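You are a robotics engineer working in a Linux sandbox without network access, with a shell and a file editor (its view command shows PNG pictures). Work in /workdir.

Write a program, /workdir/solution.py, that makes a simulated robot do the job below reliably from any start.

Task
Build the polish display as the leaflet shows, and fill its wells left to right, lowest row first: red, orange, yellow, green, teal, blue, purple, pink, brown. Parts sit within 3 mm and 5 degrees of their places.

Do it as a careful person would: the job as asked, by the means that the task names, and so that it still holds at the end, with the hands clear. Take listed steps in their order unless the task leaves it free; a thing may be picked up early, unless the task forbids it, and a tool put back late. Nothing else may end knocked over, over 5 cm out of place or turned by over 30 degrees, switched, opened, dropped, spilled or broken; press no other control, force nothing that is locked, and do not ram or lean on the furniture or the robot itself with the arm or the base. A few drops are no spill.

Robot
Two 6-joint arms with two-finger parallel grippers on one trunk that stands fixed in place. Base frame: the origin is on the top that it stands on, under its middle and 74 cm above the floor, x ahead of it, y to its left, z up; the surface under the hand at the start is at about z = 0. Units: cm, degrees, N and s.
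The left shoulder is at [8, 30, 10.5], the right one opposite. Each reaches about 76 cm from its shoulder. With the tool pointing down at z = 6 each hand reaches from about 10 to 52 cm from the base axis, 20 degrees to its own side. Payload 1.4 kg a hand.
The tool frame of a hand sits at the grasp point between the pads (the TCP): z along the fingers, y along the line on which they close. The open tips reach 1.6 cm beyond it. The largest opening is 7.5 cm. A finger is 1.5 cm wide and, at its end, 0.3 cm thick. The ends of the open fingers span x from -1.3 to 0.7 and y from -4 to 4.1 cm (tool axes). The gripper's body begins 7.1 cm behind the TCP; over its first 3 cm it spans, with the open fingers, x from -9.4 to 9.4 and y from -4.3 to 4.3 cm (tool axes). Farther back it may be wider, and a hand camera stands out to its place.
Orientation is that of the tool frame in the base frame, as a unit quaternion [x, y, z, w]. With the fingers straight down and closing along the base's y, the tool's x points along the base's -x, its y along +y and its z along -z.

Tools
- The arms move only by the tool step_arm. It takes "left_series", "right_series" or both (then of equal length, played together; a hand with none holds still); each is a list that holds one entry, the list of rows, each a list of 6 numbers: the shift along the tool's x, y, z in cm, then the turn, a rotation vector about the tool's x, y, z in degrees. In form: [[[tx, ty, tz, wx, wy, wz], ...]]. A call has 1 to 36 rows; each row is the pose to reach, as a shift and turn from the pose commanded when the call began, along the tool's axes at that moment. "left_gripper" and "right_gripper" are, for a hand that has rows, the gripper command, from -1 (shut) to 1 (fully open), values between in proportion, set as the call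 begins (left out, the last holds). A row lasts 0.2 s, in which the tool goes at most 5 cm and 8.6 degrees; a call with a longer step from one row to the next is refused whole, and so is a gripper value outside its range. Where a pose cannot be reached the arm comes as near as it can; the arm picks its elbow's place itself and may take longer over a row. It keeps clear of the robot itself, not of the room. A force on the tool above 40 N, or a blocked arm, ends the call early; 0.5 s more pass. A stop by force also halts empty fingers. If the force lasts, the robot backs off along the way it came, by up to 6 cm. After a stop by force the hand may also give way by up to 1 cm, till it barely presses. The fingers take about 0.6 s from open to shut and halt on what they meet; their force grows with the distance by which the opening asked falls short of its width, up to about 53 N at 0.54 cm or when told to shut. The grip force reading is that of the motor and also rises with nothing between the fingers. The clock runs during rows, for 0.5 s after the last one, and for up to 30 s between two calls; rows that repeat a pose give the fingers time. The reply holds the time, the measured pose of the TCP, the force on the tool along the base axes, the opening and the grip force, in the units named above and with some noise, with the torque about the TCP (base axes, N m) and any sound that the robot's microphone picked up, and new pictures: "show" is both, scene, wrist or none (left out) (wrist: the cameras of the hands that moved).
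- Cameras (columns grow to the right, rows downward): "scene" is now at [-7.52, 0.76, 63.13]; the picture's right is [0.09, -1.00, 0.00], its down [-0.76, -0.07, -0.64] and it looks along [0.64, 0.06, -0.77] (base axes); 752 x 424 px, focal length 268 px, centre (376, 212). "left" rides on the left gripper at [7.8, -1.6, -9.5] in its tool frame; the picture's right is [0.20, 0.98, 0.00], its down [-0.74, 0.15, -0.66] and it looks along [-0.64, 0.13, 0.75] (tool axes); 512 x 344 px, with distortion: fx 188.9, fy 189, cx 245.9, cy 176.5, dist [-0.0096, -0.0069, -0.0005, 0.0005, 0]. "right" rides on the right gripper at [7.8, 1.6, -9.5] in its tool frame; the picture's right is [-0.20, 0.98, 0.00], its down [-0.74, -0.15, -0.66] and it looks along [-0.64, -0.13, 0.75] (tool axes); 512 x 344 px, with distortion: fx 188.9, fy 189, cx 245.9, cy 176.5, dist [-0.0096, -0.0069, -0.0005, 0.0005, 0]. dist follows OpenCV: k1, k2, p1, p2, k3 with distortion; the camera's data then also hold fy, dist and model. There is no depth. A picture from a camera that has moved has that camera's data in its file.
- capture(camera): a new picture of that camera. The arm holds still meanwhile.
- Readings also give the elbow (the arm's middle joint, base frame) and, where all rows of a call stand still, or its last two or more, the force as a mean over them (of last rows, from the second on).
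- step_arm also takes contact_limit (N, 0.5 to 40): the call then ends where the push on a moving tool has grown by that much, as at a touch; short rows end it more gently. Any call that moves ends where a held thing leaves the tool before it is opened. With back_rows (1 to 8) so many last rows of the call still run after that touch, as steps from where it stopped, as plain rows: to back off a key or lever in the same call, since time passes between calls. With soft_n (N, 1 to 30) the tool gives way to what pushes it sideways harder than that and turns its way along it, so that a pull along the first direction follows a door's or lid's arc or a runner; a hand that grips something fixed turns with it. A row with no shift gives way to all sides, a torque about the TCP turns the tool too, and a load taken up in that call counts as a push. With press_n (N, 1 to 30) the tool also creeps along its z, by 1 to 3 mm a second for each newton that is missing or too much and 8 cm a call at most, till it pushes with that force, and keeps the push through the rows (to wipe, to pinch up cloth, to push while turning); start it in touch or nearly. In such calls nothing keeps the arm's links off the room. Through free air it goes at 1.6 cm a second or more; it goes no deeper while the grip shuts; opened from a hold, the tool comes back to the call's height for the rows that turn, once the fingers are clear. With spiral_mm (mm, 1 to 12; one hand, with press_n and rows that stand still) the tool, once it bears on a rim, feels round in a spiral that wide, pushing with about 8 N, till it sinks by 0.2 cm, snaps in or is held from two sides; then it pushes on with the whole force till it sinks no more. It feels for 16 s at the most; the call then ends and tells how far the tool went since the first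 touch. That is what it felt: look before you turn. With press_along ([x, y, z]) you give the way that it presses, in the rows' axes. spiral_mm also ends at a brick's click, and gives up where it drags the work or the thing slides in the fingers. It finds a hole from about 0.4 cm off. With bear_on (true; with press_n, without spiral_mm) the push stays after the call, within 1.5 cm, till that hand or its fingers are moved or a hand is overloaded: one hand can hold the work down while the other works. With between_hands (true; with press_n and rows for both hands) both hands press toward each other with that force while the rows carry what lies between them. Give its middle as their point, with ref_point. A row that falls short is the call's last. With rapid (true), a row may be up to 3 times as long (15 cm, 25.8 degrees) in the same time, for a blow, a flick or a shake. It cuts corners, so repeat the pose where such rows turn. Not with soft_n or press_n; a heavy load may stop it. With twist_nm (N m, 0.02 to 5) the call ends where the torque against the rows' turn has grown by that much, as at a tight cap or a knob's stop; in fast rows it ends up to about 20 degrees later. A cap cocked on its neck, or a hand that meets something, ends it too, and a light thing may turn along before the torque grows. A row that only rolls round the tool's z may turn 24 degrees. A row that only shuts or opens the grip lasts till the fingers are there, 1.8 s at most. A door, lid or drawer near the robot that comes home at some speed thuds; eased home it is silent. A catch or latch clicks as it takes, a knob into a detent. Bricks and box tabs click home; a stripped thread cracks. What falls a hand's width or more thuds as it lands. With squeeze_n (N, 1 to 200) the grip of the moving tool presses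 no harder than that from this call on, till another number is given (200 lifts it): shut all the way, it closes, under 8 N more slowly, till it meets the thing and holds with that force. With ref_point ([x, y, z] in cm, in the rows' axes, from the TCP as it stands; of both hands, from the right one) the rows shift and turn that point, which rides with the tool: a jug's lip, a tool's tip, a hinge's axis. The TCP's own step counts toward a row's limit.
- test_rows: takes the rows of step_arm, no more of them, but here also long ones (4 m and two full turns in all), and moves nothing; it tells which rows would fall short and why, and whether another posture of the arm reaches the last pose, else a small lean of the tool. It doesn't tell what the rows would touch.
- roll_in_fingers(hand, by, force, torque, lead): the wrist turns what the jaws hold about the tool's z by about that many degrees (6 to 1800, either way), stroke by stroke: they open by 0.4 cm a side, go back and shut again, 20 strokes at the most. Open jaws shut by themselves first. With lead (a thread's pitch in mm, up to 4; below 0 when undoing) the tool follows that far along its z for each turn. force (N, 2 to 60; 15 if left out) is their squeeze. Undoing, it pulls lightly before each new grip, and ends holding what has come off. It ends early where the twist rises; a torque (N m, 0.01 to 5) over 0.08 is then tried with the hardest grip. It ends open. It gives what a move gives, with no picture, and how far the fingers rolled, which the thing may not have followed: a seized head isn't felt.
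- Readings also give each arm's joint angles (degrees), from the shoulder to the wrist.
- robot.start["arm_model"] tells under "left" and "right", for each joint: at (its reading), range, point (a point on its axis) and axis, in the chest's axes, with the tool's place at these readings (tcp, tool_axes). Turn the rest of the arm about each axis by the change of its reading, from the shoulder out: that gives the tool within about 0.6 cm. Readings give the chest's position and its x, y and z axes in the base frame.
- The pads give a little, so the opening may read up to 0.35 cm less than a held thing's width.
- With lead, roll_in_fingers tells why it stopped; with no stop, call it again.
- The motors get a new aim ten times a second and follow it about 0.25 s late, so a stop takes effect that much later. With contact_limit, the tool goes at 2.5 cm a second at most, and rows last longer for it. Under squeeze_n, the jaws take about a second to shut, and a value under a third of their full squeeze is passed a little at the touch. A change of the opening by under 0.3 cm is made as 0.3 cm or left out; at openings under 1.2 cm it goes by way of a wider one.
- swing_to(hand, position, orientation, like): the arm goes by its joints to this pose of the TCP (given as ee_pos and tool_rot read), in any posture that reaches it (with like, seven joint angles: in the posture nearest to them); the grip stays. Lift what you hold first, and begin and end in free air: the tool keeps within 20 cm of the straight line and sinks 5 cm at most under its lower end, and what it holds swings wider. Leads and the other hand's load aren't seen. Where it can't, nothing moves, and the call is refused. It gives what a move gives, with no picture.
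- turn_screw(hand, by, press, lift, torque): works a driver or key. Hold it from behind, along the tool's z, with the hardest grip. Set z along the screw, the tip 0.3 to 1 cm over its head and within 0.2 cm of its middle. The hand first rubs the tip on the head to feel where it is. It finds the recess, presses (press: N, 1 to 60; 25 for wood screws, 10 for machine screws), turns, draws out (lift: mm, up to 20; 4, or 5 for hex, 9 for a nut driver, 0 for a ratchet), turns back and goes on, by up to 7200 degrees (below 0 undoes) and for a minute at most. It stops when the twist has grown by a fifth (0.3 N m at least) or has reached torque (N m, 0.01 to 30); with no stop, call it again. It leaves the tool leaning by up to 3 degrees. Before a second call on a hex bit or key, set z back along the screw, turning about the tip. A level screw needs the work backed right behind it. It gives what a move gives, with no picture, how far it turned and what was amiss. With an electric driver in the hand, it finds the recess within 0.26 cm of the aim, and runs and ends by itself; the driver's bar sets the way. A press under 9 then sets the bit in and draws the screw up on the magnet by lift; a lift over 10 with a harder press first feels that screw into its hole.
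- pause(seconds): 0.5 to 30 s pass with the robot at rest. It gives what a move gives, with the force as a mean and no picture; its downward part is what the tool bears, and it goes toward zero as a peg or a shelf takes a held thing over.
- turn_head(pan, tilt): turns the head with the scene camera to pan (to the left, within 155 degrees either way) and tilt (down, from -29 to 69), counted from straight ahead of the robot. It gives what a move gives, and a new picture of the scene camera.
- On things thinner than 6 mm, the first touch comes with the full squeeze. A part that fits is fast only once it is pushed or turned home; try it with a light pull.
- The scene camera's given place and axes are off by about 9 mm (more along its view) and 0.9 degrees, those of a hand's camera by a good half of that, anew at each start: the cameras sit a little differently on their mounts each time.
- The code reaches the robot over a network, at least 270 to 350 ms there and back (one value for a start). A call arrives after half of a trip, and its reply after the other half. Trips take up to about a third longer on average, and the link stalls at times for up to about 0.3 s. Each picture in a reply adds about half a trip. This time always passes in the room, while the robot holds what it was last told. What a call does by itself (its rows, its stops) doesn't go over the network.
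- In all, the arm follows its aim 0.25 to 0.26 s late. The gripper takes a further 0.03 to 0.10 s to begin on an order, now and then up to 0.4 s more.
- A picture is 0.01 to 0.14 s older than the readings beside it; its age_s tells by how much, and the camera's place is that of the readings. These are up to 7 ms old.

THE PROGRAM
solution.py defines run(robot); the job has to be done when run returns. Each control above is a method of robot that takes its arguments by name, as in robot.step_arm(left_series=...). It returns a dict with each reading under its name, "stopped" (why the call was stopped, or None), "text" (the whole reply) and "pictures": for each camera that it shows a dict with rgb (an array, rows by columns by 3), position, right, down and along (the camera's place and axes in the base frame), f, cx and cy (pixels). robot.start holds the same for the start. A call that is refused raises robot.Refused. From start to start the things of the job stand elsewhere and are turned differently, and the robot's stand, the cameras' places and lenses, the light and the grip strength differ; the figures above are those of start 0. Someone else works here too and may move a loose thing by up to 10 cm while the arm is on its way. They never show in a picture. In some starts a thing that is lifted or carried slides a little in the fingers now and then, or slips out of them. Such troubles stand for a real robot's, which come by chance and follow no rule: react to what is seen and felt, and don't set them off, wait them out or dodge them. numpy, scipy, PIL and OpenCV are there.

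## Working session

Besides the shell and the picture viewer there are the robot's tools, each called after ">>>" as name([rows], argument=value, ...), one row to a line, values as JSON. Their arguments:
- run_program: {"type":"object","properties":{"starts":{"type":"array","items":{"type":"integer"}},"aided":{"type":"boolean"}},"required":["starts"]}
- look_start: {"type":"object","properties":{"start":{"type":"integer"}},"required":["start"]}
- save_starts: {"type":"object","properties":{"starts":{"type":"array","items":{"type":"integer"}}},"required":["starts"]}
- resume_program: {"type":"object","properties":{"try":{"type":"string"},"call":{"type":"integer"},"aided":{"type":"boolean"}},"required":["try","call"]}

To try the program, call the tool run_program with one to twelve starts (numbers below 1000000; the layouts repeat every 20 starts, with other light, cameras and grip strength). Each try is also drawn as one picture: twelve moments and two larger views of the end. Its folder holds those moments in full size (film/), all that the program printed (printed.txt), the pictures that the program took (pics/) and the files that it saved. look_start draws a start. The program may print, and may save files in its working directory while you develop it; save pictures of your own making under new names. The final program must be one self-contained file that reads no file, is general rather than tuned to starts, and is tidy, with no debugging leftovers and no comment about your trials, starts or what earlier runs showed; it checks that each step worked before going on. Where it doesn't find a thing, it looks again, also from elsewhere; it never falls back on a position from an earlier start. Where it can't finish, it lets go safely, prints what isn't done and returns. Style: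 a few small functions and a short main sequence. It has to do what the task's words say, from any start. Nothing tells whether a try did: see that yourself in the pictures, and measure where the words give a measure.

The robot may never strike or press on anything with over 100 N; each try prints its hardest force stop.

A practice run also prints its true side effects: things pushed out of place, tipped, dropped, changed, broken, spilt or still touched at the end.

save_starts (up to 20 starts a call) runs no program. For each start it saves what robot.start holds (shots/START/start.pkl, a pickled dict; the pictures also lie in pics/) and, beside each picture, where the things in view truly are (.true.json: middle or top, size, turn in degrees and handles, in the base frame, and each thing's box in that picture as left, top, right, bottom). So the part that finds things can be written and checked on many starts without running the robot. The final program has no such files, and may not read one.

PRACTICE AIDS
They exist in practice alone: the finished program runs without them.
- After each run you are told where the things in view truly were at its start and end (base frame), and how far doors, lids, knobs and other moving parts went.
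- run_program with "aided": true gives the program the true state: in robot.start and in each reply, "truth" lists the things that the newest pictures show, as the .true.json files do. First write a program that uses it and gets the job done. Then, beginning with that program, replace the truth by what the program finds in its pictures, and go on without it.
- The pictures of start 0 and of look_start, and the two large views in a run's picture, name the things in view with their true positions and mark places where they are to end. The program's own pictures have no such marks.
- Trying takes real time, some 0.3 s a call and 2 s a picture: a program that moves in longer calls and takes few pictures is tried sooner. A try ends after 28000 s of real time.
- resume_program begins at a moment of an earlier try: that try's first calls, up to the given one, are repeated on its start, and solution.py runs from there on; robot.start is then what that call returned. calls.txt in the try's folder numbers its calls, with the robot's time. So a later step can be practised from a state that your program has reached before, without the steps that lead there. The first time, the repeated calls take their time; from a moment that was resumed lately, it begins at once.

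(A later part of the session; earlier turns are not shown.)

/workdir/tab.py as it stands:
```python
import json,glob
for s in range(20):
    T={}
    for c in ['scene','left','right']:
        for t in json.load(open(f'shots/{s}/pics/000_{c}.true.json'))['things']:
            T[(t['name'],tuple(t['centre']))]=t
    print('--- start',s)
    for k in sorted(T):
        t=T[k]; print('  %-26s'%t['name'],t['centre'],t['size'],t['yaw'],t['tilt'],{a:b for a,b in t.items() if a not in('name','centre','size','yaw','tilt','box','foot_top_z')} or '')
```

View /workdir/pics/a.png

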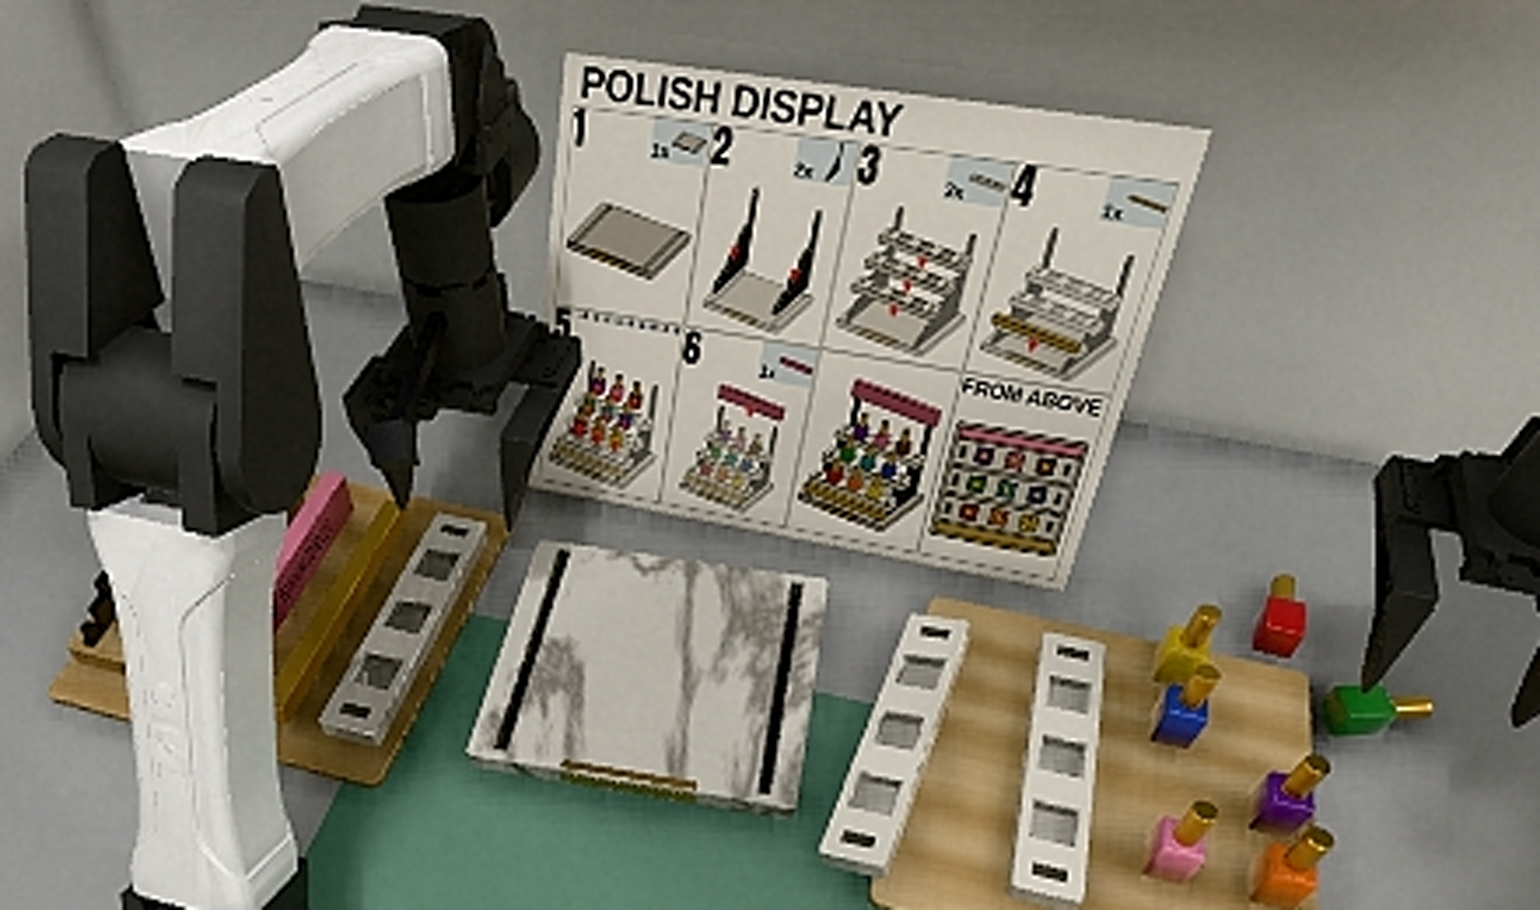

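```bash
cd /workdir; python3 tab.py | tail -n +188
```

```text
--- start 11
  gold front rail            [37.3, 39.0, 1.7] [20.6, 1.6, 1.8] 0.0 0 
  marble display foot        [36.6, 14.2, 0.9] [22.0, 20.0, 1.8] -88.0 0 
  square blue gel bottle     [46.2, -22.6, 4.0] [2.6, 2.6, 6.4] -164.0 0 
  square brown gel bottle    [18.2, -13.9, 3.2] [2.6, 2.6, 6.4] -163.0 0 
  square green gel bottle    [55.6, -13.9, 1.3] [2.6, 2.6, 6.4] 93.0 91 
  square orange gel bottle   [30.3, -24.1, 4.0] [2.6, 2.6, 6.4] -93.0 0 
  square pink gel bottle     [30.2, -16.7, 4.0] [2.6, 2.6, 6.4] -160.0 0 
  square purple gel bottle   [35.5, -24.4, 4.0] [2.6, 2.6, 6.4] -93.0 0 
  square red gel bottle      [35.9, -18.2, 4.0] [2.6, 2.6, 6.4] -93.0 0 
  square teal gel bottle     [29.6, -31.1, 3.2] [2.6, 2.6, 6.4] 27.0 0 
  square yellow gel bottle   [47.4, -29.3, 3.2] [2.6, 2.6, 6.4] 90.0 0 
  stepped side panel         [37.3, 48.6, 11.0] [0.8, 18.4, 20.1] -90.0 0 
  stepped side panel         [37.3, 54.0, 11.0] [0.8, 18.4, 20.1] -90.0 0 
  white display shelf        [29.1, 32.6, 1.6] [20.6, 4.2, 1.6] -13.0 0 
  white display shelf        [36.3, -11.2, 1.6] [20.6, 4.2, 1.6] -3.0 0 
  white display shelf        [36.8, -4.1, 1.6] [20.6, 4.2, 1.6] -3.0 0 
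--- start 12
  gold front rail            [28.2, 34.0, 1.7] [20.6, 1.6, 1.8] -9.0 0 
  marble display foot        [31.1, 8.1, 0.9] [22.0, 20.0, 1.8] -89.0 0 
  square blue gel bottle     [39.2, -23.2, 4.0] [2.6, 2.6, 6.4] -33.0 0 
  square brown gel bottle    [14.8, -22.8, 1.2] [2.6, 2.6, 6.4] 156.0 92 
  square green gel bottle    [44.6, -27.2, 4.0] [2.6, 2.6, 6.4] -12.0 0 
  square orange gel bottle   [27.8, -38.3, 1.2] [2.6, 2.6, 6.4] -154.0 92 
  square pink gel bottle     [27.1, -24.2, 4.0] [2.6, 2.6, 6.4] -90.0 0 
  square purple gel bottle   [46.9, -38.3, 1.2] [2.6, 2.6, 6.4] -112.0 92 
  square red gel bottle      [32.3, -24.2, 4.0] [2.6, 2.6, 6.4] -90.0 0 
  square teal gel bottle     [16.1, -13.6, 3.2] [2.6, 2.6, 6.4] -44.0 0 
  square yellow gel bottle   [50.2, -17.7, 1.3] [2.6, 2.6, 6.4] 64.0 91 
  stepped side panel         [29.7, 43.4, 11.0] [0.8, 18.4, 20.1] -99.0 0 
  stepped side panel         [30.5, 48.8, 11.0] [0.8, 18.4, 20.1] -99.0 0 
  white display shelf        [27.3, 28.4, 1.6] [20.6, 4.2, 1.6] -9.0 0 
  white display shelf        [32.3, -17.2, 1.6] [20.6, 4.2, 1.6] 0.0 0 
  white display shelf        [32.3, -10.0, 1.6] [20.6, 4.2, 1.6] 0.0 0 
--- start 13
  gold front rail            [34.4, 39.5, 1.7] [20.6, 1.6, 1.8] 6.0 0 
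  marble display foot        [37.4, 13.4, 0.9] [22.0, 20.0, 1.8] -96.0 0 
  square blue gel bottle     [42.5, -19.2, 4.0] [2.6, 2.6, 6.4] -90.0 0 
  square brown gel bottle    [19.1, -13.5, 3.2] [2.6, 2.6, 6.4] 62.0 0 
  square green gel bottle    [48.7, -32.8, 1.3] [2.6, 2.6, 6.4] -178.0 91 
  square orange gel bottle   [32.1, -25.4, 4.0] [2.6, 2.6, 6.4] -90.0 0 
  square pink gel bottle     [32.1, -19.2, 4.0] [2.6, 2.6, 6.4] -90.0 0 
  square purple gel bottle   [39.9, -27.6, 4.0] [2.6, 2.6, 6.4] -6.0 0 
  square red gel bottle      [37.3, -19.2, 4.0] [2.6, 2.6, 6.4] -90.0 0 
  square teal gel bottle     [19.7, -8.3, 3.2] [2.6, 2.6, 6.4] -8.0 0 
  square yellow gel bottle   [56.4, -19.9, 1.3] [2.6, 2.6, 6.4] -167.0 90 
  stepped side panel         [32.9, 54.5, 11.0] [0.8, 18.4, 20.1] -84.0 0 
  stepped side panel         [33.4, 49.1, 11.0] [0.8, 18.4, 20.1] -84.0 0 
  white display shelf        [34.9, 34.0, 1.6] [20.6, 4.2, 1.6] 6.0 0 
  white display shelf        [37.3, -12.2, 1.6] [20.6, 4.2, 1.6] 0.0 0 
  white display shelf        [37.3, -5.0, 1.6] [20.6, 4.2, 1.6] 0.0 0 
--- start 14
  gold front rail            [35.7, 38.1, 1.7] [20.6, 1.6, 1.8] 1.0 0 
  marble display foot        [36.0, 12.4, 0.9] [22.0, 20.0, 1.8] -87.0 0 
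  square blue gel bottle     [49.9, -27.2, 4.0] [2.6, 2.6, 6.4] -45.0 0 
  square brown gel bottle    [20.5, -22.4, 3.2] [2.6, 2.6, 6.4] 37.0 0 
  square green gel bottle    [42.5, -25.4, 4.0] [2.6, 2.6, 6.4] -90.0 0 
  square orange gel bottle   [35.8, -26.4, 4.0] [2.6, 2.6, 6.4] -146.0 0 
  square pink gel bottle     [23.7, -31.4, 1.3] [2.6, 2.6, 6.4] 79.0 90 
  square purple gel bottle   [56.7, -12.8, 1.3] [2.6, 2.6, 6.4] -113.0 91 
  square red gel bottle      [37.3, -19.2, 4.0] [2.6, 2.6, 6.4] -90.0 0 
  square teal gel bottle     [14.7, -21.6, 3.2] [2.6, 2.6, 6.4] -162.0 0 
  square yellow gel bottle   [47.7, -19.2, 4.0] [2.6, 2.6, 6.4] -90.0 0 
  stepped side panel         [35.3, 53.1, 11.0] [0.8, 18.4, 20.1] -89.0 0 
  stepped side panel         [35.5, 47.7, 11.0] [0.8, 18.4, 20.1] -89.0 0 
  white display shelf        [35.8, 32.5, 1.6] [20.6, 4.2, 1.6] 1.0 0 
  white display shelf        [37.3, -12.2, 1.6] [20.6, 4.2, 1.6] 0.0 0 
  white display shelf        [37.3, -5.0, 1.6] [20.6, 4.2, 1.6] 0.0 0 
--- start 15
  gold front rail            [33.2, 29.1, 1.7] [20.6, 1.6, 1.8] -8.0 0 
  marble display foot        [34.6, 4.0, 0.9] [22.0, 20.0, 1.8] -91.0 0 
  square blue gel bottle     [40.3, -27.7, 4.0] [2.6, 2.6, 6.4] -61.0 0 
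  square brown gel bottle    [14.5, -25.2, 3.2] [2.6, 2.6, 6.4] -50.0 0 
  square green gel bottle    [41.8, -33.9, 4.0] [2.6, 2.6, 6.4] -90.0 0 
  square orange gel bottle   [31.4, -33.9, 4.0] [2.6, 2.6, 6.4] -90.0 0 
  square pink gel bottle     [31.4, -27.7, 4.0] [2.6, 2.6, 6.4] -90.0 0 
  square purple gel bottle   [36.6, -33.9, 4.0] [2.6, 2.6, 6.4] -90.0 0 
  square red gel bottle      [48.0, -33.2, 4.0] [2.6, 2.6, 6.4] 128.0 0 
  square teal gel bottle     [19.2, -17.5, 1.3] [2.6, 2.6, 6.4] -30.0 90 
  square yellow gel bottle   [47.0, -27.6, 4.0] [2.6, 2.6, 6.4] -90.0 0 
  stepped side panel         [34.5, 38.6, 11.0] [0.8, 18.4, 20.1] -98.0 0 
  stepped side panel         [35.2, 43.9, 11.0] [0.8, 18.4, 20.1] -98.0 0 
  white display shelf        [32.4, 23.5, 1.6] [20.6, 4.2, 1.6] -8.0 0 
  white display shelf        [36.5, -13.5, 1.6] [20.6, 4.2, 1.6] 0.0 0 
  white display shelf        [36.6, -20.7, 1.6] [20.6, 4.2, 1.6] 0.0 0 
--- start 16
  gold front rail            [35.5, 34.6, 1.7] [20.6, 1.6, 1.8] -5.0 0 
  marble display foot        [34.9, 8.1, 0.9] [22.0, 20.0, 1.8] -89.0 0 
  square blue gel bottle     [44.5, -23.5, 4.0] [2.6, 2.6, 6.4] -90.0 0 
  square brown gel bottle    [14.9, -13.4, 3.2] [2.6, 2.6, 6.4] 23.0 0 
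  square green gel bottle    [55.6, -31.5, 1.3] [2.6, 2.6, 6.4] -91.0 91 
  square orange gel bottle   [38.4, -38.6, 1.3] [2.6, 2.6, 6.4] 32.0 91 
  square pink gel bottle     [32.1, -24.2, 4.0] [2.6, 2.6, 6.4] -90.0 0 
  square purple gel bottle   [47.0, -10.0, 4.0] [2.6, 2.6, 6.4] 119.0 0 
  square red gel bottle      [37.3, -24.2, 4.0] [2.6, 2.6, 6.4] -90.0 0 
  square teal gel bottle     [19.9, -35.4, 3.2] [2.6, 2.6, 6.4] 57.0 0 
  square yellow gel bottle   [43.3, -30.7, 4.0] [2.6, 2.6, 6.4] -29.0 0 
  stepped side panel         [36.3, 44.1, 11.0] [0.8, 18.4, 20.1] -95.0 0 
  stepped side panel         [36.8, 49.5, 11.0] [0.8, 18.4, 20.1] -95.0 0 
  white display shelf        [29.7, -9.6, 1.6] [20.6, 4.2, 1.6] 173.0 0 
  white display shelf        [35.0, 29.0, 1.6] [20.6, 4.2, 1.6] -5.0 0 
  white display shelf        [37.3, -17.2, 1.6] [20.6, 4.2, 1.6] 0.0 0 
--- start 17
  gold front rail            [40.6, 39.8, 1.7] [20.6, 1.6, 1.8] -8.0 0 
  marble display foot        [38.2, 16.0, 0.9] [22.0, 20.0, 1.8] -87.0 0 
  square blue gel bottle     [37.9, -27.3, 4.0] [2.6, 2.6, 6.4] -157.0 0 
  square brown gel bottle    [12.5, -12.1, 3.2] [2.6, 2.6, 6.4] 167.0 0 
  square green gel bottle    [49.1, -27.0, 4.0] [2.6, 2.6, 6.4] 116.0 0 
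  square orange gel bottle   [32.1, -25.4, 4.0] [2.6, 2.6, 6.4] -90.0 0 
  square pink gel bottle     [32.1, -19.2, 4.0] [2.6, 2.6, 6.4] -90.0 0 
  square purple gel bottle   [50.1, -18.2, 4.0] [2.6, 2.6, 6.4] 94.0 0 
  square red gel bottle      [37.3, -19.2, 4.0] [2.6, 2.6, 6.4] -90.0 0 
  square teal gel bottle     [20.4, -17.5, 3.2] [2.6, 2.6, 6.4] -82.0 0 
  square yellow gel bottle   [43.3, -32.8, 1.3] [2.6, 2.6, 6.4] 159.0 91 
  stepped side panel         [36.4, 49.1, 11.0] [0.8, 18.4, 20.1] -90.0 0 
  stepped side panel         [36.4, 54.5, 11.0] [0.8, 18.4, 20.1] -90.0 0 
  white display shelf        [36.3, 33.9, 1.6] [20.6, 4.2, 1.6] 0.0 0 
  white display shelf        [37.3, -12.2, 1.6] [20.6, 4.2, 1.6] 0.0 0 
  white display shelf        [37.3, -5.0, 1.6] [20.6, 4.2, 1.6] 0.0 0 
--- start 18
  gold front rail            [35.7, 32.8, 1.7] [20.6, 1.6, 1.8] 2.0 0 
  marble display foot        [36.8, 10.7, 0.9] [22.0, 20.0, 1.8] -91.0 0 
  square blue gel bottle     [39.3, -27.9, 4.0] [2.6, 2.6, 6.4] 93.0 0 
  square brown gel bottle    [21.4, -35.3, 3.2] [2.6, 2.6, 6.4] -6.0 0 
  square green gel bottle    [40.5, -38.1, 1.3] [2.6, 2.6, 6.4] -17.0 91 
  square orange gel bottle   [28.2, -37.6, 1.3] [2.6, 2.6, 6.4] 170.0 91 
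  square pink gel bottle     [32.1, -24.2, 4.0] [2.6, 2.6, 6.4] -90.0 0 
  square purple gel bottle   [45.8, -37.2, 1.3] [2.6, 2.6, 6.4] 2.0 91 
  square red gel bottle      [55.9, -14.0, 1.3] [2.6, 2.6, 6.4] -168.0 90 
  square teal gel bottle     [16.3, -13.6, 3.2] [2.6, 2.6, 6.4] 157.0 0 
  square yellow gel bottle   [55.9, -27.6, 1.3] [2.6, 2.6, 6.4] 170.0 90 
  stepped side panel         [35.1, 47.8, 11.0] [0.8, 18.4, 20.1] -88.0 0 
  stepped side panel         [35.3, 42.4, 11.0] [0.8, 18.4, 20.1] -88.0 0 
  white display shelf        [36.0, 27.2, 1.6] [20.6, 4.2, 1.6] 2.0 0 
  white display shelf        [37.3, -17.2, 1.6] [20.6, 4.2, 1.6] 0.0 0 
  white display shelf        [37.3, -10.0, 1.6] [20.6, 4.2, 1.6] 0.0 0 
--- start 19
  gold front rail            [35.3, 37.9, 1.7] [20.6, 1.6, 1.8] -5.0 0 
  marble display foot        [38.0, 12.4, 0.9] [22.0, 20.0, 1.8] -100.0 0 
  square blue gel bottle     [47.5, -12.5, 4.0] [2.6, 2.6, 6.4] -95.0 0 
  square brown gel bottle    [15.1, -15.1, 3.2] [2.6, 2.6, 6.4] -113.0 0 
  square green gel bottle    [47.9, -26.0, 4.0] [2.6, 2.6, 6.4] 104.0 0 
  square orange gel bottle   [32.1, -25.4, 4.0] [2.6, 2.6, 6.4] -90.0 0 
  square pink gel bottle     [32.1, -19.2, 4.0] [2.6, 2.6, 6.4] -90.0 0 
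  square purple gel bottle   [36.4, -33.2, 1.2] [2.6, 2.6, 6.4] -145.0 92 
  square red gel bottle      [37.3, -19.2, 4.0] [2.6, 2.6, 6.4] -90.0 0 
  square teal gel bottle     [18.2, -18.2, 1.2] [2.6, 2.6, 6.4] 140.0 92 
  square yellow gel bottle   [45.4, -20.5, 4.0] [2.6, 2.6, 6.4] 136.0 0 
  stepped side panel         [36.1, 47.4, 11.0] [0.8, 18.4, 20.1] -95.0 0 
  stepped side panel         [36.6, 52.8, 11.0] [0.8, 18.4, 20.1] -95.0 0 
  white display shelf        [32.2, -12.2, 1.6] [20.6, 4.2, 1.6] 179.0 0 
  white display shelf        [34.8, 32.3, 1.6] [20.6, 4.2, 1.6] -5.0 0 
  white display shelf        [37.3, -5.0, 1.6] [20.6, 4.2, 1.6] 0.0 0 
```

```bash
cd /workdir; python3 -c "
import cv2,numpy as np
for k in range(2):
    ims=[cv2.imread(f'shots/{s}/pics/000_scene.png') for s in range(10*k,10*k+10)]
    for i,im in enumerate(ims): cv2.putText(im,str(10*k+i),(10,30),0,1,(0,0,255),2)
    cv2.imwrite(f'pics/all{k}.png',np.vstack([np.hstack(ims[i:i+2]) for i in range(0,10,2)]))
"
```

```text
(no output)
```

View /workdir/pics/all0.png

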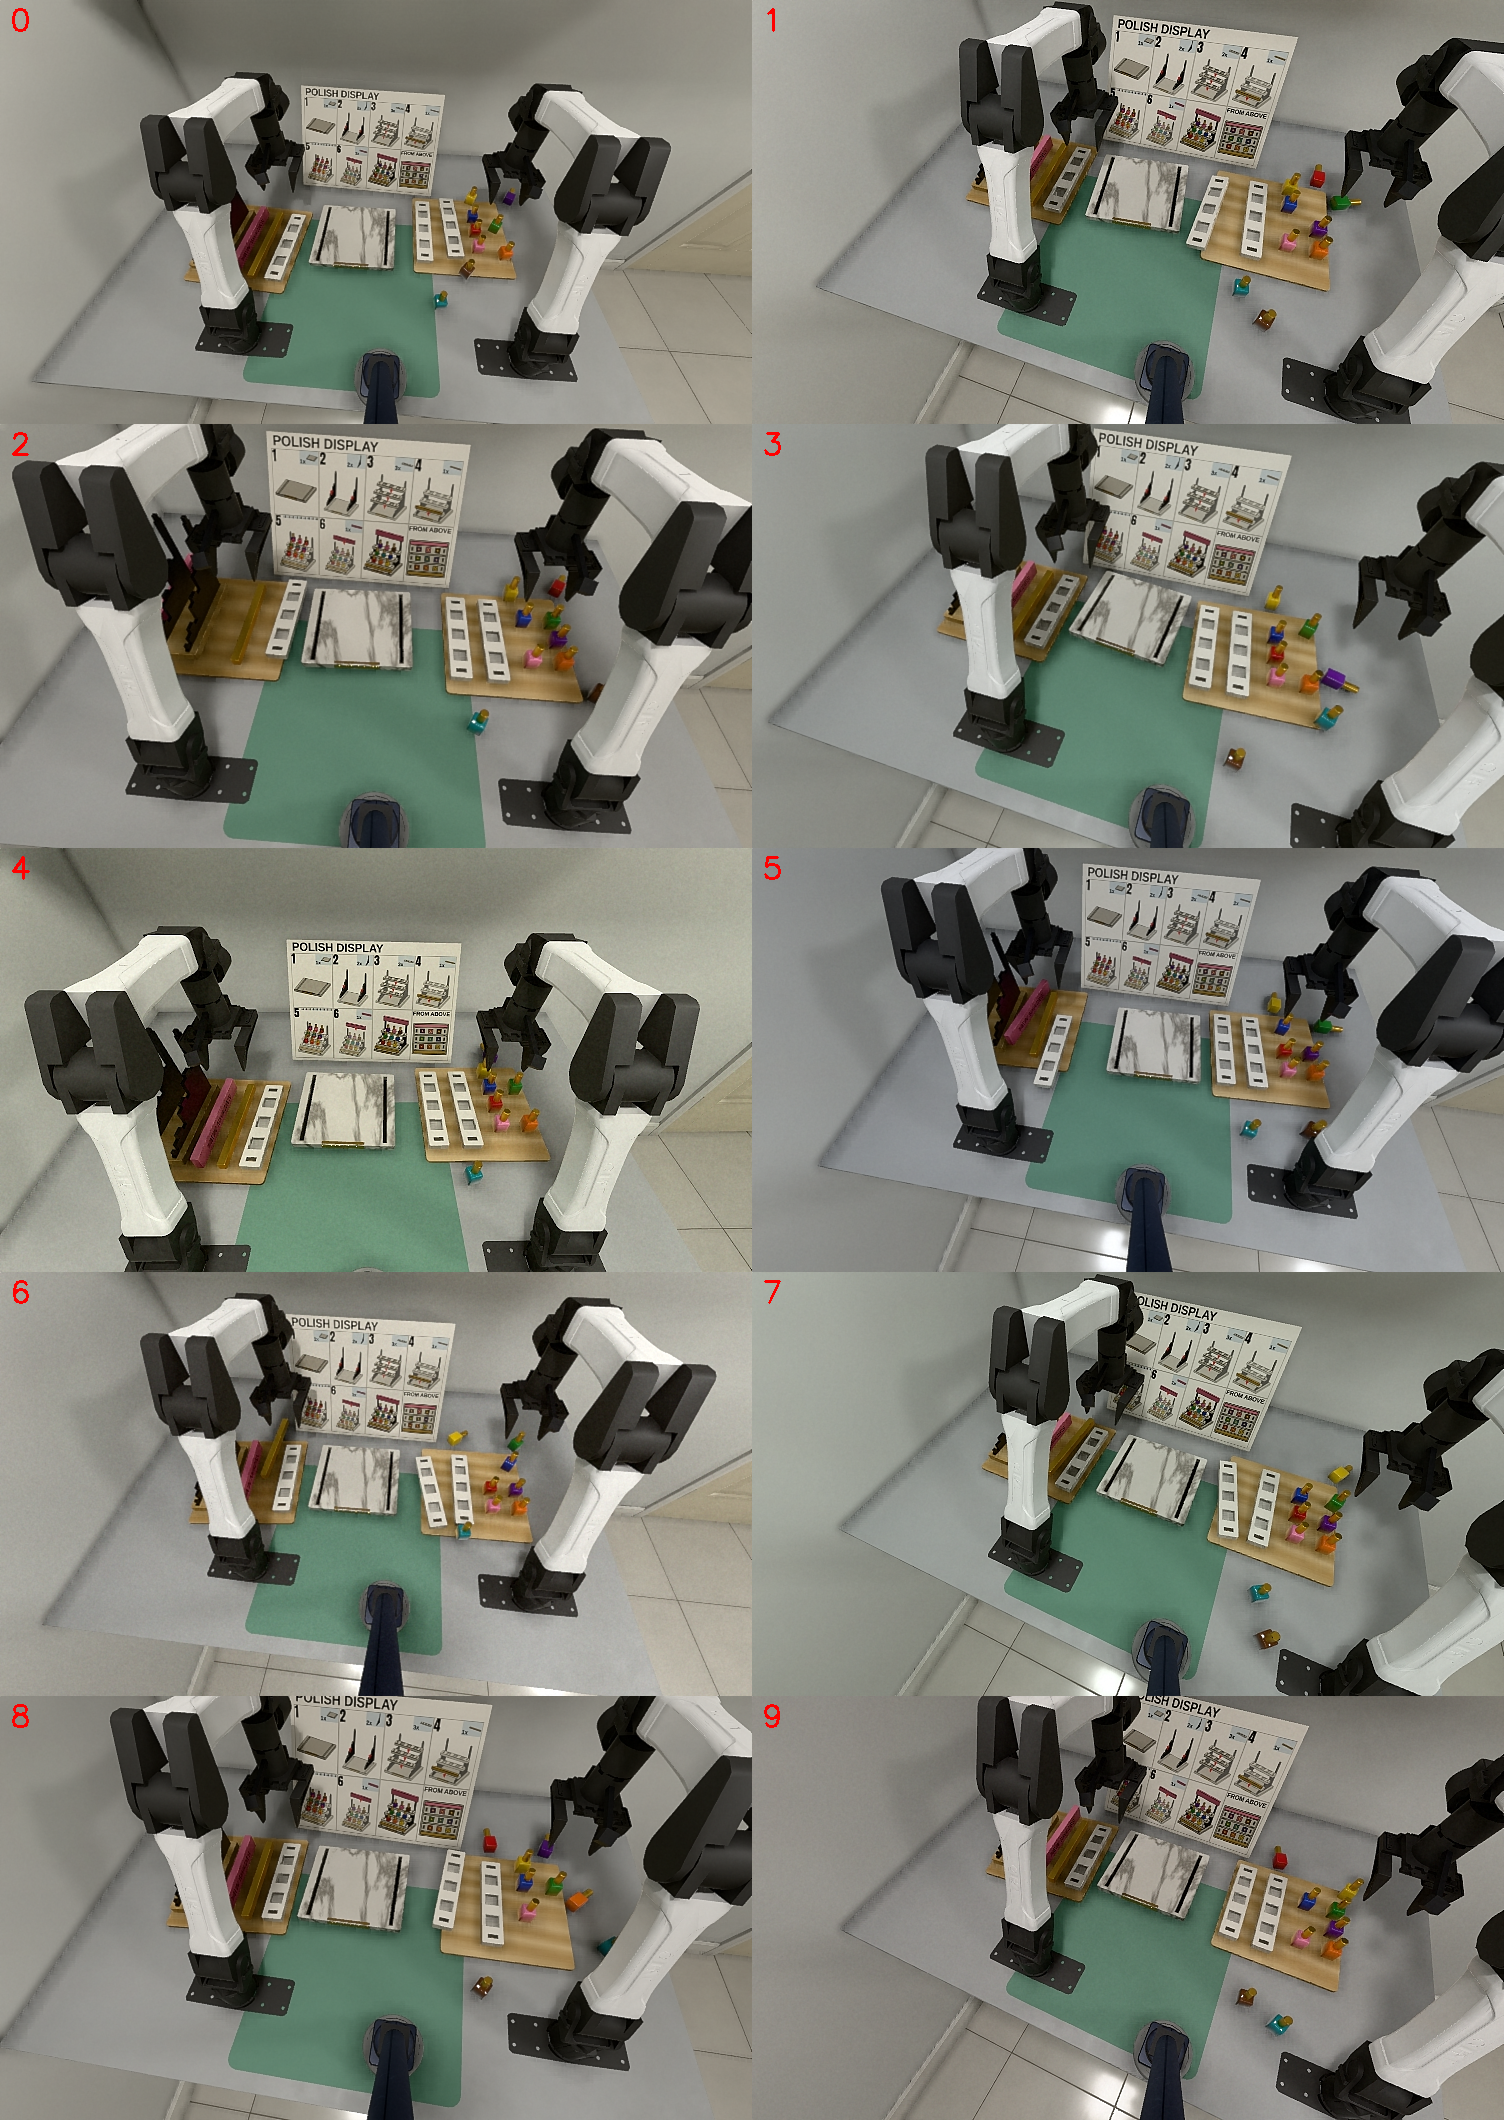

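```bash
mkdir -p /workdir/dev && cd /workdir/dev && cat > kin.py <<'E'
import numpy as np, cv2, pickle
from scipy.spatial.transform import Rotation as Rot

def pose(R=np.eye(3), p=(0, 0, 0)):
    T = np.eye(4); T[:3, :3] = R; T[:3, 3] = p
    return T
def rot(axis, deg):
    v = np.eye(3)['xyz'.index(axis)] if isinstance(axis, str) else np.asarray(axis, float)
    return cv2.Rodrigues(v * np.radians(deg))[0]
inv = np.linalg.inv
DOWN = np.diag([-1., 1., -1.])
def tool(p, yaw=0, pitch=0, roll=0):
    return pose(rot('z', yaw) @ rot('y', -pitch) @ DOWN @ rot('z', roll), p)
def rotvec(R): return np.degrees(Rot.from_matrix(R).as_rotvec())
JO = [0, 1, 3, 4, 5, 6]
class Kin:
    def __init__(s, start, side):
        m = start['arm_model'][side]
        s.at = np.array(m['at'])[JO]; s.rng = np.array(m['range'])[JO]
        C = np.array(start['chest axes']).T; c = np.array(start['chest position'])
        s.pt = np.array(m['point'])[JO] @ C.T + c
        ax = np.array(m['axis'])[JO] @ C.T; s.ax = ax / np.linalg.norm(ax, axis=1)[:, None]
        s.T0 = pose(Rot.from_matrix(C @ np.array(m['tool_axes']).T).as_matrix(), C @ m['tcp'] + c)
    def fk(s, q):
        T = np.eye(4); P = []; A = []
        for i in range(6):
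            P.append(T[:3, :3] @ s.pt[i] + T[:3, 3]); A.append(T[:3, :3] @ s.ax[i])
            R = rot(s.ax[i], q[i] - s.at[i])
            T = T @ pose(R, s.pt[i] - R @ s.pt[i])
        return T @ s.T0, np.array(P), np.array(A)
    def ik(s, G, q=None):
        q = s.at.copy() if q is None else np.array(q, float)
        for it in range(60):
            T, P, A = s.fk(q)
            e = np.r_[G[:3, 3] - T[:3, 3], 20 * cv2.Rodrigues(G[:3, :3] @ T[:3, :3].T)[0].ravel()]
            if np.linalg.norm(e) < 1e-3: break
            J = np.c_[np.cross(A, T[:3, 3] - P), 20 * A].T
            d = np.degrees(np.linalg.solve(J.T @ J + .5 * np.eye(6), J.T @ e))
            q = q + d * min(1, 25 / np.abs(d).max())
        margin = min((q - s.rng[:, 0]).min(), (s.rng[:, 1] - q).min())
        return q, (margin if np.linalg.norm(e) < .01 else -99)
E
cat > t1.py <<'E'
from kin import *
np.set_printoptions(precision=1,suppress=True,linewidth=150)
d=pickle.load(open('../shots/0/start.pkl','rb'))
c=d['pictures']['scene']
def ray(u,v): return c['along']+c['right']*(u-c['cx'])/c['f']+c['down']*(v-c['cy'])/c['f']
for u,v in [(303,186),(435,196)]:
    r=ray(u,v); print(c['position']-r*c['position'][2]/r[2])
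for u,v in [(301,85),(445,95)]:
    r=ray(u,v); print([c['position']+r*(x-c['position'][0])/r[0] for x in (55,60)])
K=Kin(d,'left')
for z in (2,10,15,20,25,30,35):
  for r in (15,20,25,30,35,40,45,50,55,60):
    ok=[p for p in range(-50,100,5) if K.ik(tool((6+r,30,z),0,p))[1]>1]
    print('%8s'%(f'{min(ok)}..{max(ok)}' if ok else '-'),end=' ')
  print(' z',z)
E
python3 t1.py
```

```text
[54.2 30.8  0. ]
[ 53.5 -12.9   0. ]
[array([55. , 24.3, 33.5]), array([60. , 26.2, 31.1])]
[array([55. , -9.9, 32.6]), array([ 60. , -10.7,  30.1])]
 -50..50  -45..50  -35..55  -25..65  -20..75  -10..80    0..85   10..85   20..90   35..95  z 2
 -25..55  -20..70  -15..75  -10..80   -5..90    0..90   10..95   20..95   30..95   40..95  z 10
  -5..65   -5..75   -5..90    0..90    5..95   10..95   15..95   25..95   35..95   45..95  z 15
  15..75   10..85   10..95   10..95   15..95   20..95   25..95   30..95   40..95   50..95  z 20
  30..80   25..95   20..95   20..95   25..95   25..95   30..95   40..95   50..95   60..95  z 25
  40..95   35..95   30..95   30..95   35..95   35..95   40..95   50..95   55..95   65..95  z 30
  50..95   45..95   45..95   40..95   45..95   45..95   50..95   60..95   65..95   75..95  z 35
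```

```bash
cd /workdir/dev && cat > base.py <<'E'
LOG = []
class Arm:
    def __init__(s, robot, side):
        s.robot, s.side = robot, side
        s.kin = Kin(robot.start, side); s.read(robot.start); s.cmd = s.T.copy()
    def read(s, r):
        s.r = r
        s.T = pose(Rot.from_quat(r[s.side + '_tool_rot']).as_matrix(), r[s.side + '_ee_pos'])
        s.q = np.array(r[s.side + '_joint angles'])[JO]
        s.F = np.array(r[s.side + '_wrist_force']); s.width = r[s.side + '_width']
    def play(s, poses, grip=None, **kw):
        rows = []
        for G in poses:
            D = inv(s.cmd) @ G
            rows.append([float(x) for x in np.r_[D[:3, 3], rotvec(D[:3, :3])]])
        kw[s.side + '_series'] = [rows]
        if grip is not None: kw[s.side + '_gripper'] = grip
        r = s.robot.step_arm(**kw); s.read(r); s.cmd = poses[-1].copy()
        LOG.append((s.side, s.cmd.copy(), r))
        if r['stopped']: print('STOPPED', r['stopped']); s.cmd = s.T.copy()
        return r
    def line(s, G, step=3., hold=0, **kw):
        D = rotvec(G[:3, :3] @ s.cmd[:3, :3].T); d = G[:3, 3] - s.cmd[:3, 3]
        n = int(max(np.linalg.norm(d) / step, np.linalg.norm(D) / 7)) + 1
        return s.play([pose(rot(D, i / n) @ s.cmd[:3, :3], s.cmd[:3, 3] + d * i / n) for i in range(1, n + 1)] + [G] * hold, **kw)
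    def joint(s, G, **kw):
        q0, _ = s.kin.ik(s.cmd, s.q); q1, m = s.kin.ik(G, q0)
        if m < 0: print('UNREACHABLE', G[:3, 3], q1); return
        for n in range(1, 37):
            P = [s.kin.fk(q0 + (q1 - q0) * i / n)[0] for i in range(n + 1)]
            if all(np.linalg.norm((inv(a) @ b)[:3, 3]) < 4 and np.linalg.norm(rotvec((inv(a) @ b)[:3, :3])) < 8 for a, b in zip(P, P[1:])): break
        return s.play(P[1:-1] + [G], **kw)
    def say(s, tag=''):
        print(tag, s.side, 'cmd', s.cmd[:3, 3], 'err', s.T[:3, 3] - s.cmd[:3, 3], rotvec(s.T[:3, :3] @ s.cmd[:3, :3].T), 'F', s.F, 'w', s.width, 't', s.r['clock'])
np.set_printoptions(precision=2, suppress=True, linewidth=150)
E
cat > e1.py <<'E'
def run(robot):
    L, R = Arm(robot, 'left'), Arm(robot, 'right')
    print(robot.start.keys()); print(robot.start.get('truth'))
    def shot(a, p, yaw, pitch, roll=0):
        r = a.joint(tool(p, yaw, pitch, roll), show='wrist'); a.say()
    shot(L, (40, 27, 22), 0, 25)
    print(L.r['text'])
    shot(L, (52, 19, 20), -5, 30)
    shot(L, (52, 9, 20), -10, 30)
    shot(L, (47, 19, 12), -5, 25)
    shot(L, (47, 9, 12), -10, 25)
    shot(L, (36, 9, 12), -10, 10)
    shot(L, (32, 26, 14), 0, 5)
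    shot(L, (30, 28, 14), 70, 15)
    shot(L, (30, 28, 20), 60, 25)
    shot(L, (30, 22, 22), 0, 30)
    shot(R, (42, -25, 22), 0, 30)
    shot(R, (52, -2, 20), 10, 35)
    shot(R, (47, -2, 12), 10, 30)
    shot(R, (36, -12, 10), 0, 5)
    shot(R, (34, -2, 14), 70, 30)
    shot(R, (34, 6, 20), 75, 55)
    r = robot.capture(camera='scene'); print(r['text'])
    pickle.dump((robot.start, LOG), open('log.pkl', 'wb'))
E
cat kin.py base.py e1.py > ../solution.py
```

```text
(no output)
```

>>> run_program(starts=[0], aided=true)

```text
start 0: the program ran to its end; ended at 29 s after 15 calls; force stops 0; side effects: none; picture: runs/003_start0/film.png
truly, at the start (base frame, cm): marble display foot middle [34.3, 9.0, 0.9], turned -90.0 degrees; stepped side panel middle [30.6, 47.5, 11.0], turned -94.0 degrees; stepped side panel middle [30.3, 42.1, 11.0], turned -94.0 degrees; white display shelf middle [29.3, 27.0, 1.6], turned -4.0 degrees; square red gel bottle middle [37.3, -24.2, 4.0], turned -90.0 degrees; square orange gel bottle middle [30.6, -31.0, 4.0], turned -173.0 degrees; square yellow gel bottle middle [49.8, -25.0, 4.0], turned 151.0 degrees; white display shelf middle [37.3, -10.0, 1.6], turned 0.0 degrees; square green gel bottle middle [39.4, -30.3, 4.0], turned -123.0 degrees; square teal gel bottle middle [16.5, -13.1, 3.2], turned -173.0 degrees; square blue gel bottle middle [42.5, -24.2, 4.0], turned -90.0 degrees; white display shelf middle [39.1, -17.8, 1.6], turned 2.0 degrees; square purple gel bottle middle [53.3, -38.4, 1.3], turned -118.0 degrees; square pink gel bottle middle [32.1, -24.2, 4.0], turned -90.0 degrees; square brown gel bottle middle [24.7, -20.2, 4.0], turned 47.0 degrees; gold front rail middle [29.7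, 32.5, 1.7], turned -4.0 degrees
truly, at the end (base frame, cm): marble display foot middle [34.3, 9.0, 0.9], turned -90.0 degrees; stepped side panel middle [30.6, 47.5, 11.0], turned -94.0 degrees; stepped side panel middle [30.3, 42.1, 11.0], turned -94.0 degrees; white display shelf middle [29.3, 27.0, 1.6], turned -4.0 degrees; square red gel bottle middle [37.3, -24.2, 4.0], turned -90.0 degrees; square orange gel bottle middle [30.6, -31.0, 4.0], turned -173.0 degrees; square yellow gel bottle middle [49.8, -25.0, 4.0], turned 151.0 degrees; white display shelf middle [37.3, -10.0, 1.6], turned 0.0 degrees; square green gel bottle middle [39.4, -30.3, 4.0], turned -123.0 degrees; square teal gel bottle middle [16.5, -13.1, 3.2], turned -173.0 degrees; square blue gel bottle middle [42.5, -24.2, 4.0], turned -90.0 degrees; white display shelf middle [39.1, -17.8, 1.6], turned 2.0 degrees; square purple gel bottle middle [53.3, -38.4, 1.3], turned -118.0 degrees; square pink gel bottle middle [32.1, -24.2, 4.0], turned -90.0 degrees; square brown gel bottle middle [24.7, -20.2, 4.0], turned 47.0 degrees; gold front rail middle [29.7, 32.5, 1.7], turned -4.0 degrees
8, 2.6]}]
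 left cmd [40. 27. 22.] err [-0.08 -0.11 -0.11] [-0.17  0.29 -0.27] F [-0.7  0.1 -0.7] w 7.5 t 1.5
clock: 1.5
left_ee_pos: [39.92, 26.89, 21.89]
left_tool_rot: [0.002, 0.977, -0.002, 0.214]
left_wrist_force: [-0.7, 0.1, -0.7]
left_torque: [0.01, -0.02, -0.08]
left_width: 7.5
left_finger_force: 0.1
left_joint angles: [5.6, 5.1, 0.0, 78.3, 71.9, 92.1, 4.9]
left_elbow: [10.3, 29.6, 36.81]
right_ee_pos: [39.86, -29.76, 13.08]
right_tool_rot: [0.004, 1.0, 0.002, 0.001]
right_wrist_force: [0.0, -0.4, 0.0]
right_torque: [-0.06, 0.01, 0.02]
right_width: 7.5
right_finger_force: 0.0
right_joint angles: [0.2, 24.9, 0.0, 72.7, 82.2, 89.8, 0.7]
right_elbow: [19.09, -29.92, 34.39]
left joints allow a turn about the tool's z of: [130.0, -120.0]
chest position: [0.0, -0.0, 10.52]
chest axes: [[1.0, 0.0, 0.0], [0.0, 1.0, 0.0], [0.0, 0.0, 1.0]]
head pan, tilt: [5.1, 50.1]
 left cmd [52. 19. 20.] err [-0.2   0.05  0.08] [-0.05  0.18 -0.12] F [-6.9  1.2 -4.9] w 7.5 t 3.3
UNREACHABLE [52.  9. 20.] [25.94 48.7  18.96 82.92 97.89 13.85]
 left cmd [52. 19. 20.] err [-0.2   0.05  0.08] [-0.05  0.18 -0.12] F [-6.9  1.2 -4.9] w 7.5 t 3.3
 left cmd [47. 19. 12.] err [-0.05  0.03 -0.17] [ 0.19 -0.1  -0.12] F [ 6.8 -1.9  1.7] w 7.5 t 4.9
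 left cmd [47.  9. 12.] err [-0.25  0.04 -0.01] [-0.06 -0.16  0.12] F [-6.1  4.2 -3. ] w 7.5 t 6.5
 left cmd [36.  9. 12.] err [0.18 0.07 0.05] [-0.06 -0.13 -0.03] F [ 2.8 -2.1  2.3] w 7.5 t 8.4
 left cmd [32. 26. 14.] err [ 0.22  0.06 -0.14] [ 0.35 -0.04 -0.1 ] F [ 4.1 -0.8  1.4] w 7.5 t 10.4
 left cmd [30. 28. 14.] err [ 0.05 -0.01 -0.03] [ 0.06  0.21 -0.35] F [2.  0.2 1. ] w 7.5 t 13.2
 left cmd [30. 28. 20.] err [ 0.13  0.04 -0.07] [ 0.01 -0.05 -0.05] F [-1.3  1.  -3.3] w 7.5 t 14.6
 left cmd [30. 22. 22.] err [-0.09  0.05  0.  ] [0.05 0.2  0.25] F [ 1.4 -0.2  1.7] w 7.5 t 17.2
 right cmd [ 42. -25.  22.] err [-0.04 -0.02  0.  ] [0.08 0.2  0.14] F [ 0.   0.4 -1.1] w 7.5 t 19.0
UNREACHABLE [52. -2. 20.] [ 33.89  61.6   -3.88  88.88 103.42  19.81]
 right cmd [ 42. -25.  22.] err [-0.04 -0.02  0.  ] [0.08 0.2  0.14] F [ 0.   0.4 -1.1] w 7.5 t 19.0
 right cmd [47. -2. 12.] err [-0.04 -0.05 -0.1 ] [0.21 0.1  0.28] F [-4.7 -3.9 -0.8] w 7.5 t 21.6
 right cmd [ 36. -12.  10.] err [ 0.12 -0.01 -0.14] [-0.12 -0.16  0.11] F [6.9 4.2 2.5] w 7.5 t 23.4
 right cmd [34. -2. 14.] err [-0.06  0.03 -0.18] [-0.26  0.15 -0.21] F [3.8 2.6 2.4] w 7.5 t 26.4
 right cmd [34.  6. 20.] err [-0.06 -0.06  0.07] [-0.14  0.08  0.1 ] F [4.9 4.3 1.8] w 7.5 t 28.1
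taken
```

```bash
cd /workdir; ls runs/003_start0 runs/003_start0/pics | head -60; cat runs/003_start0/calls.txt | cut -c1-150 | head -5; cat > dev/sheet.py <<'E'
import sys,cv2,numpy as np,glob,os
def sheet(files,out,cols=3,scale=1.0,flip=True,gamma=1.0):
    ims=[]
    for f in files:
        im=cv2.imread(f)
        if flip and im.shape[1]==512: im=cv2.rotate(im,cv2.ROTATE_180)
        if gamma!=1: im=(255*(im/255.)**gamma).astype(np.uint8)
        im=cv2.resize(im,None,fx=scale,fy=scale,interpolation=cv2.INTER_CUBIC)
        cv2.putText(im,os.path.basename(f)[:-4],(4,16),0,.5,(0,0,255),1); ims.append(im)
    h=max(i.shape[0] for i in ims); w=max(i.shape[1] for i in ims)
    ims=[cv2.copyMakeBorder(i,0,h-i.shape[0],0,w-i.shape[1],0) for i in ims]
    while len(ims)%cols: ims.append(ims[0]*0)
    cv2.imwrite(out,np.vstack([np.hstack(ims[i:i+cols]) for i in range(0,len(ims),cols)]))
if __name__=='__main__':
    cols,scale,gamma=int(sys.argv[1]),float(sys.argv[2]),float(sys.argv[3])
    sheet(sys.argv[4:],'/workdir/pics/a.png',cols,scale,True,gamma)
E
python3 dev/sheet.py 3 1 0.8 $(ls runs/003_start0/pics/*.png | grep -v 000_ | grep -v scene)
```

```text
runs/003_start0:
calls.txt
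film
film.png
log.pkl
pics
printed.txt
solution.py

runs/003_start0/pics:
000_left.json
000_left.png
000_right.json
000_right.png
000_scene.json
000_scene.png
001_left.json
001_left.png
002_left.json
002_left.png
003_left.json
003_left.png
004_left.json
004_left.png
006_left.json
006_left.png
007_left.json
007_left.png
008_left.json
008_left.png
010_left.json
010_left.png
011_left.json
011_left.png
012_right.json
012_right.png
014_right.json
014_right.png
015_right.json
015_right.png
016_right.json
016_right.png
018_right.json
018_right.png
019_scene.json
019_scene.png
1 1.5 s step_arm
2 3.3 s step_arm
3 4.9 s step_arm
4 6.5 s step_arm
5 8.4 s step_arm
```

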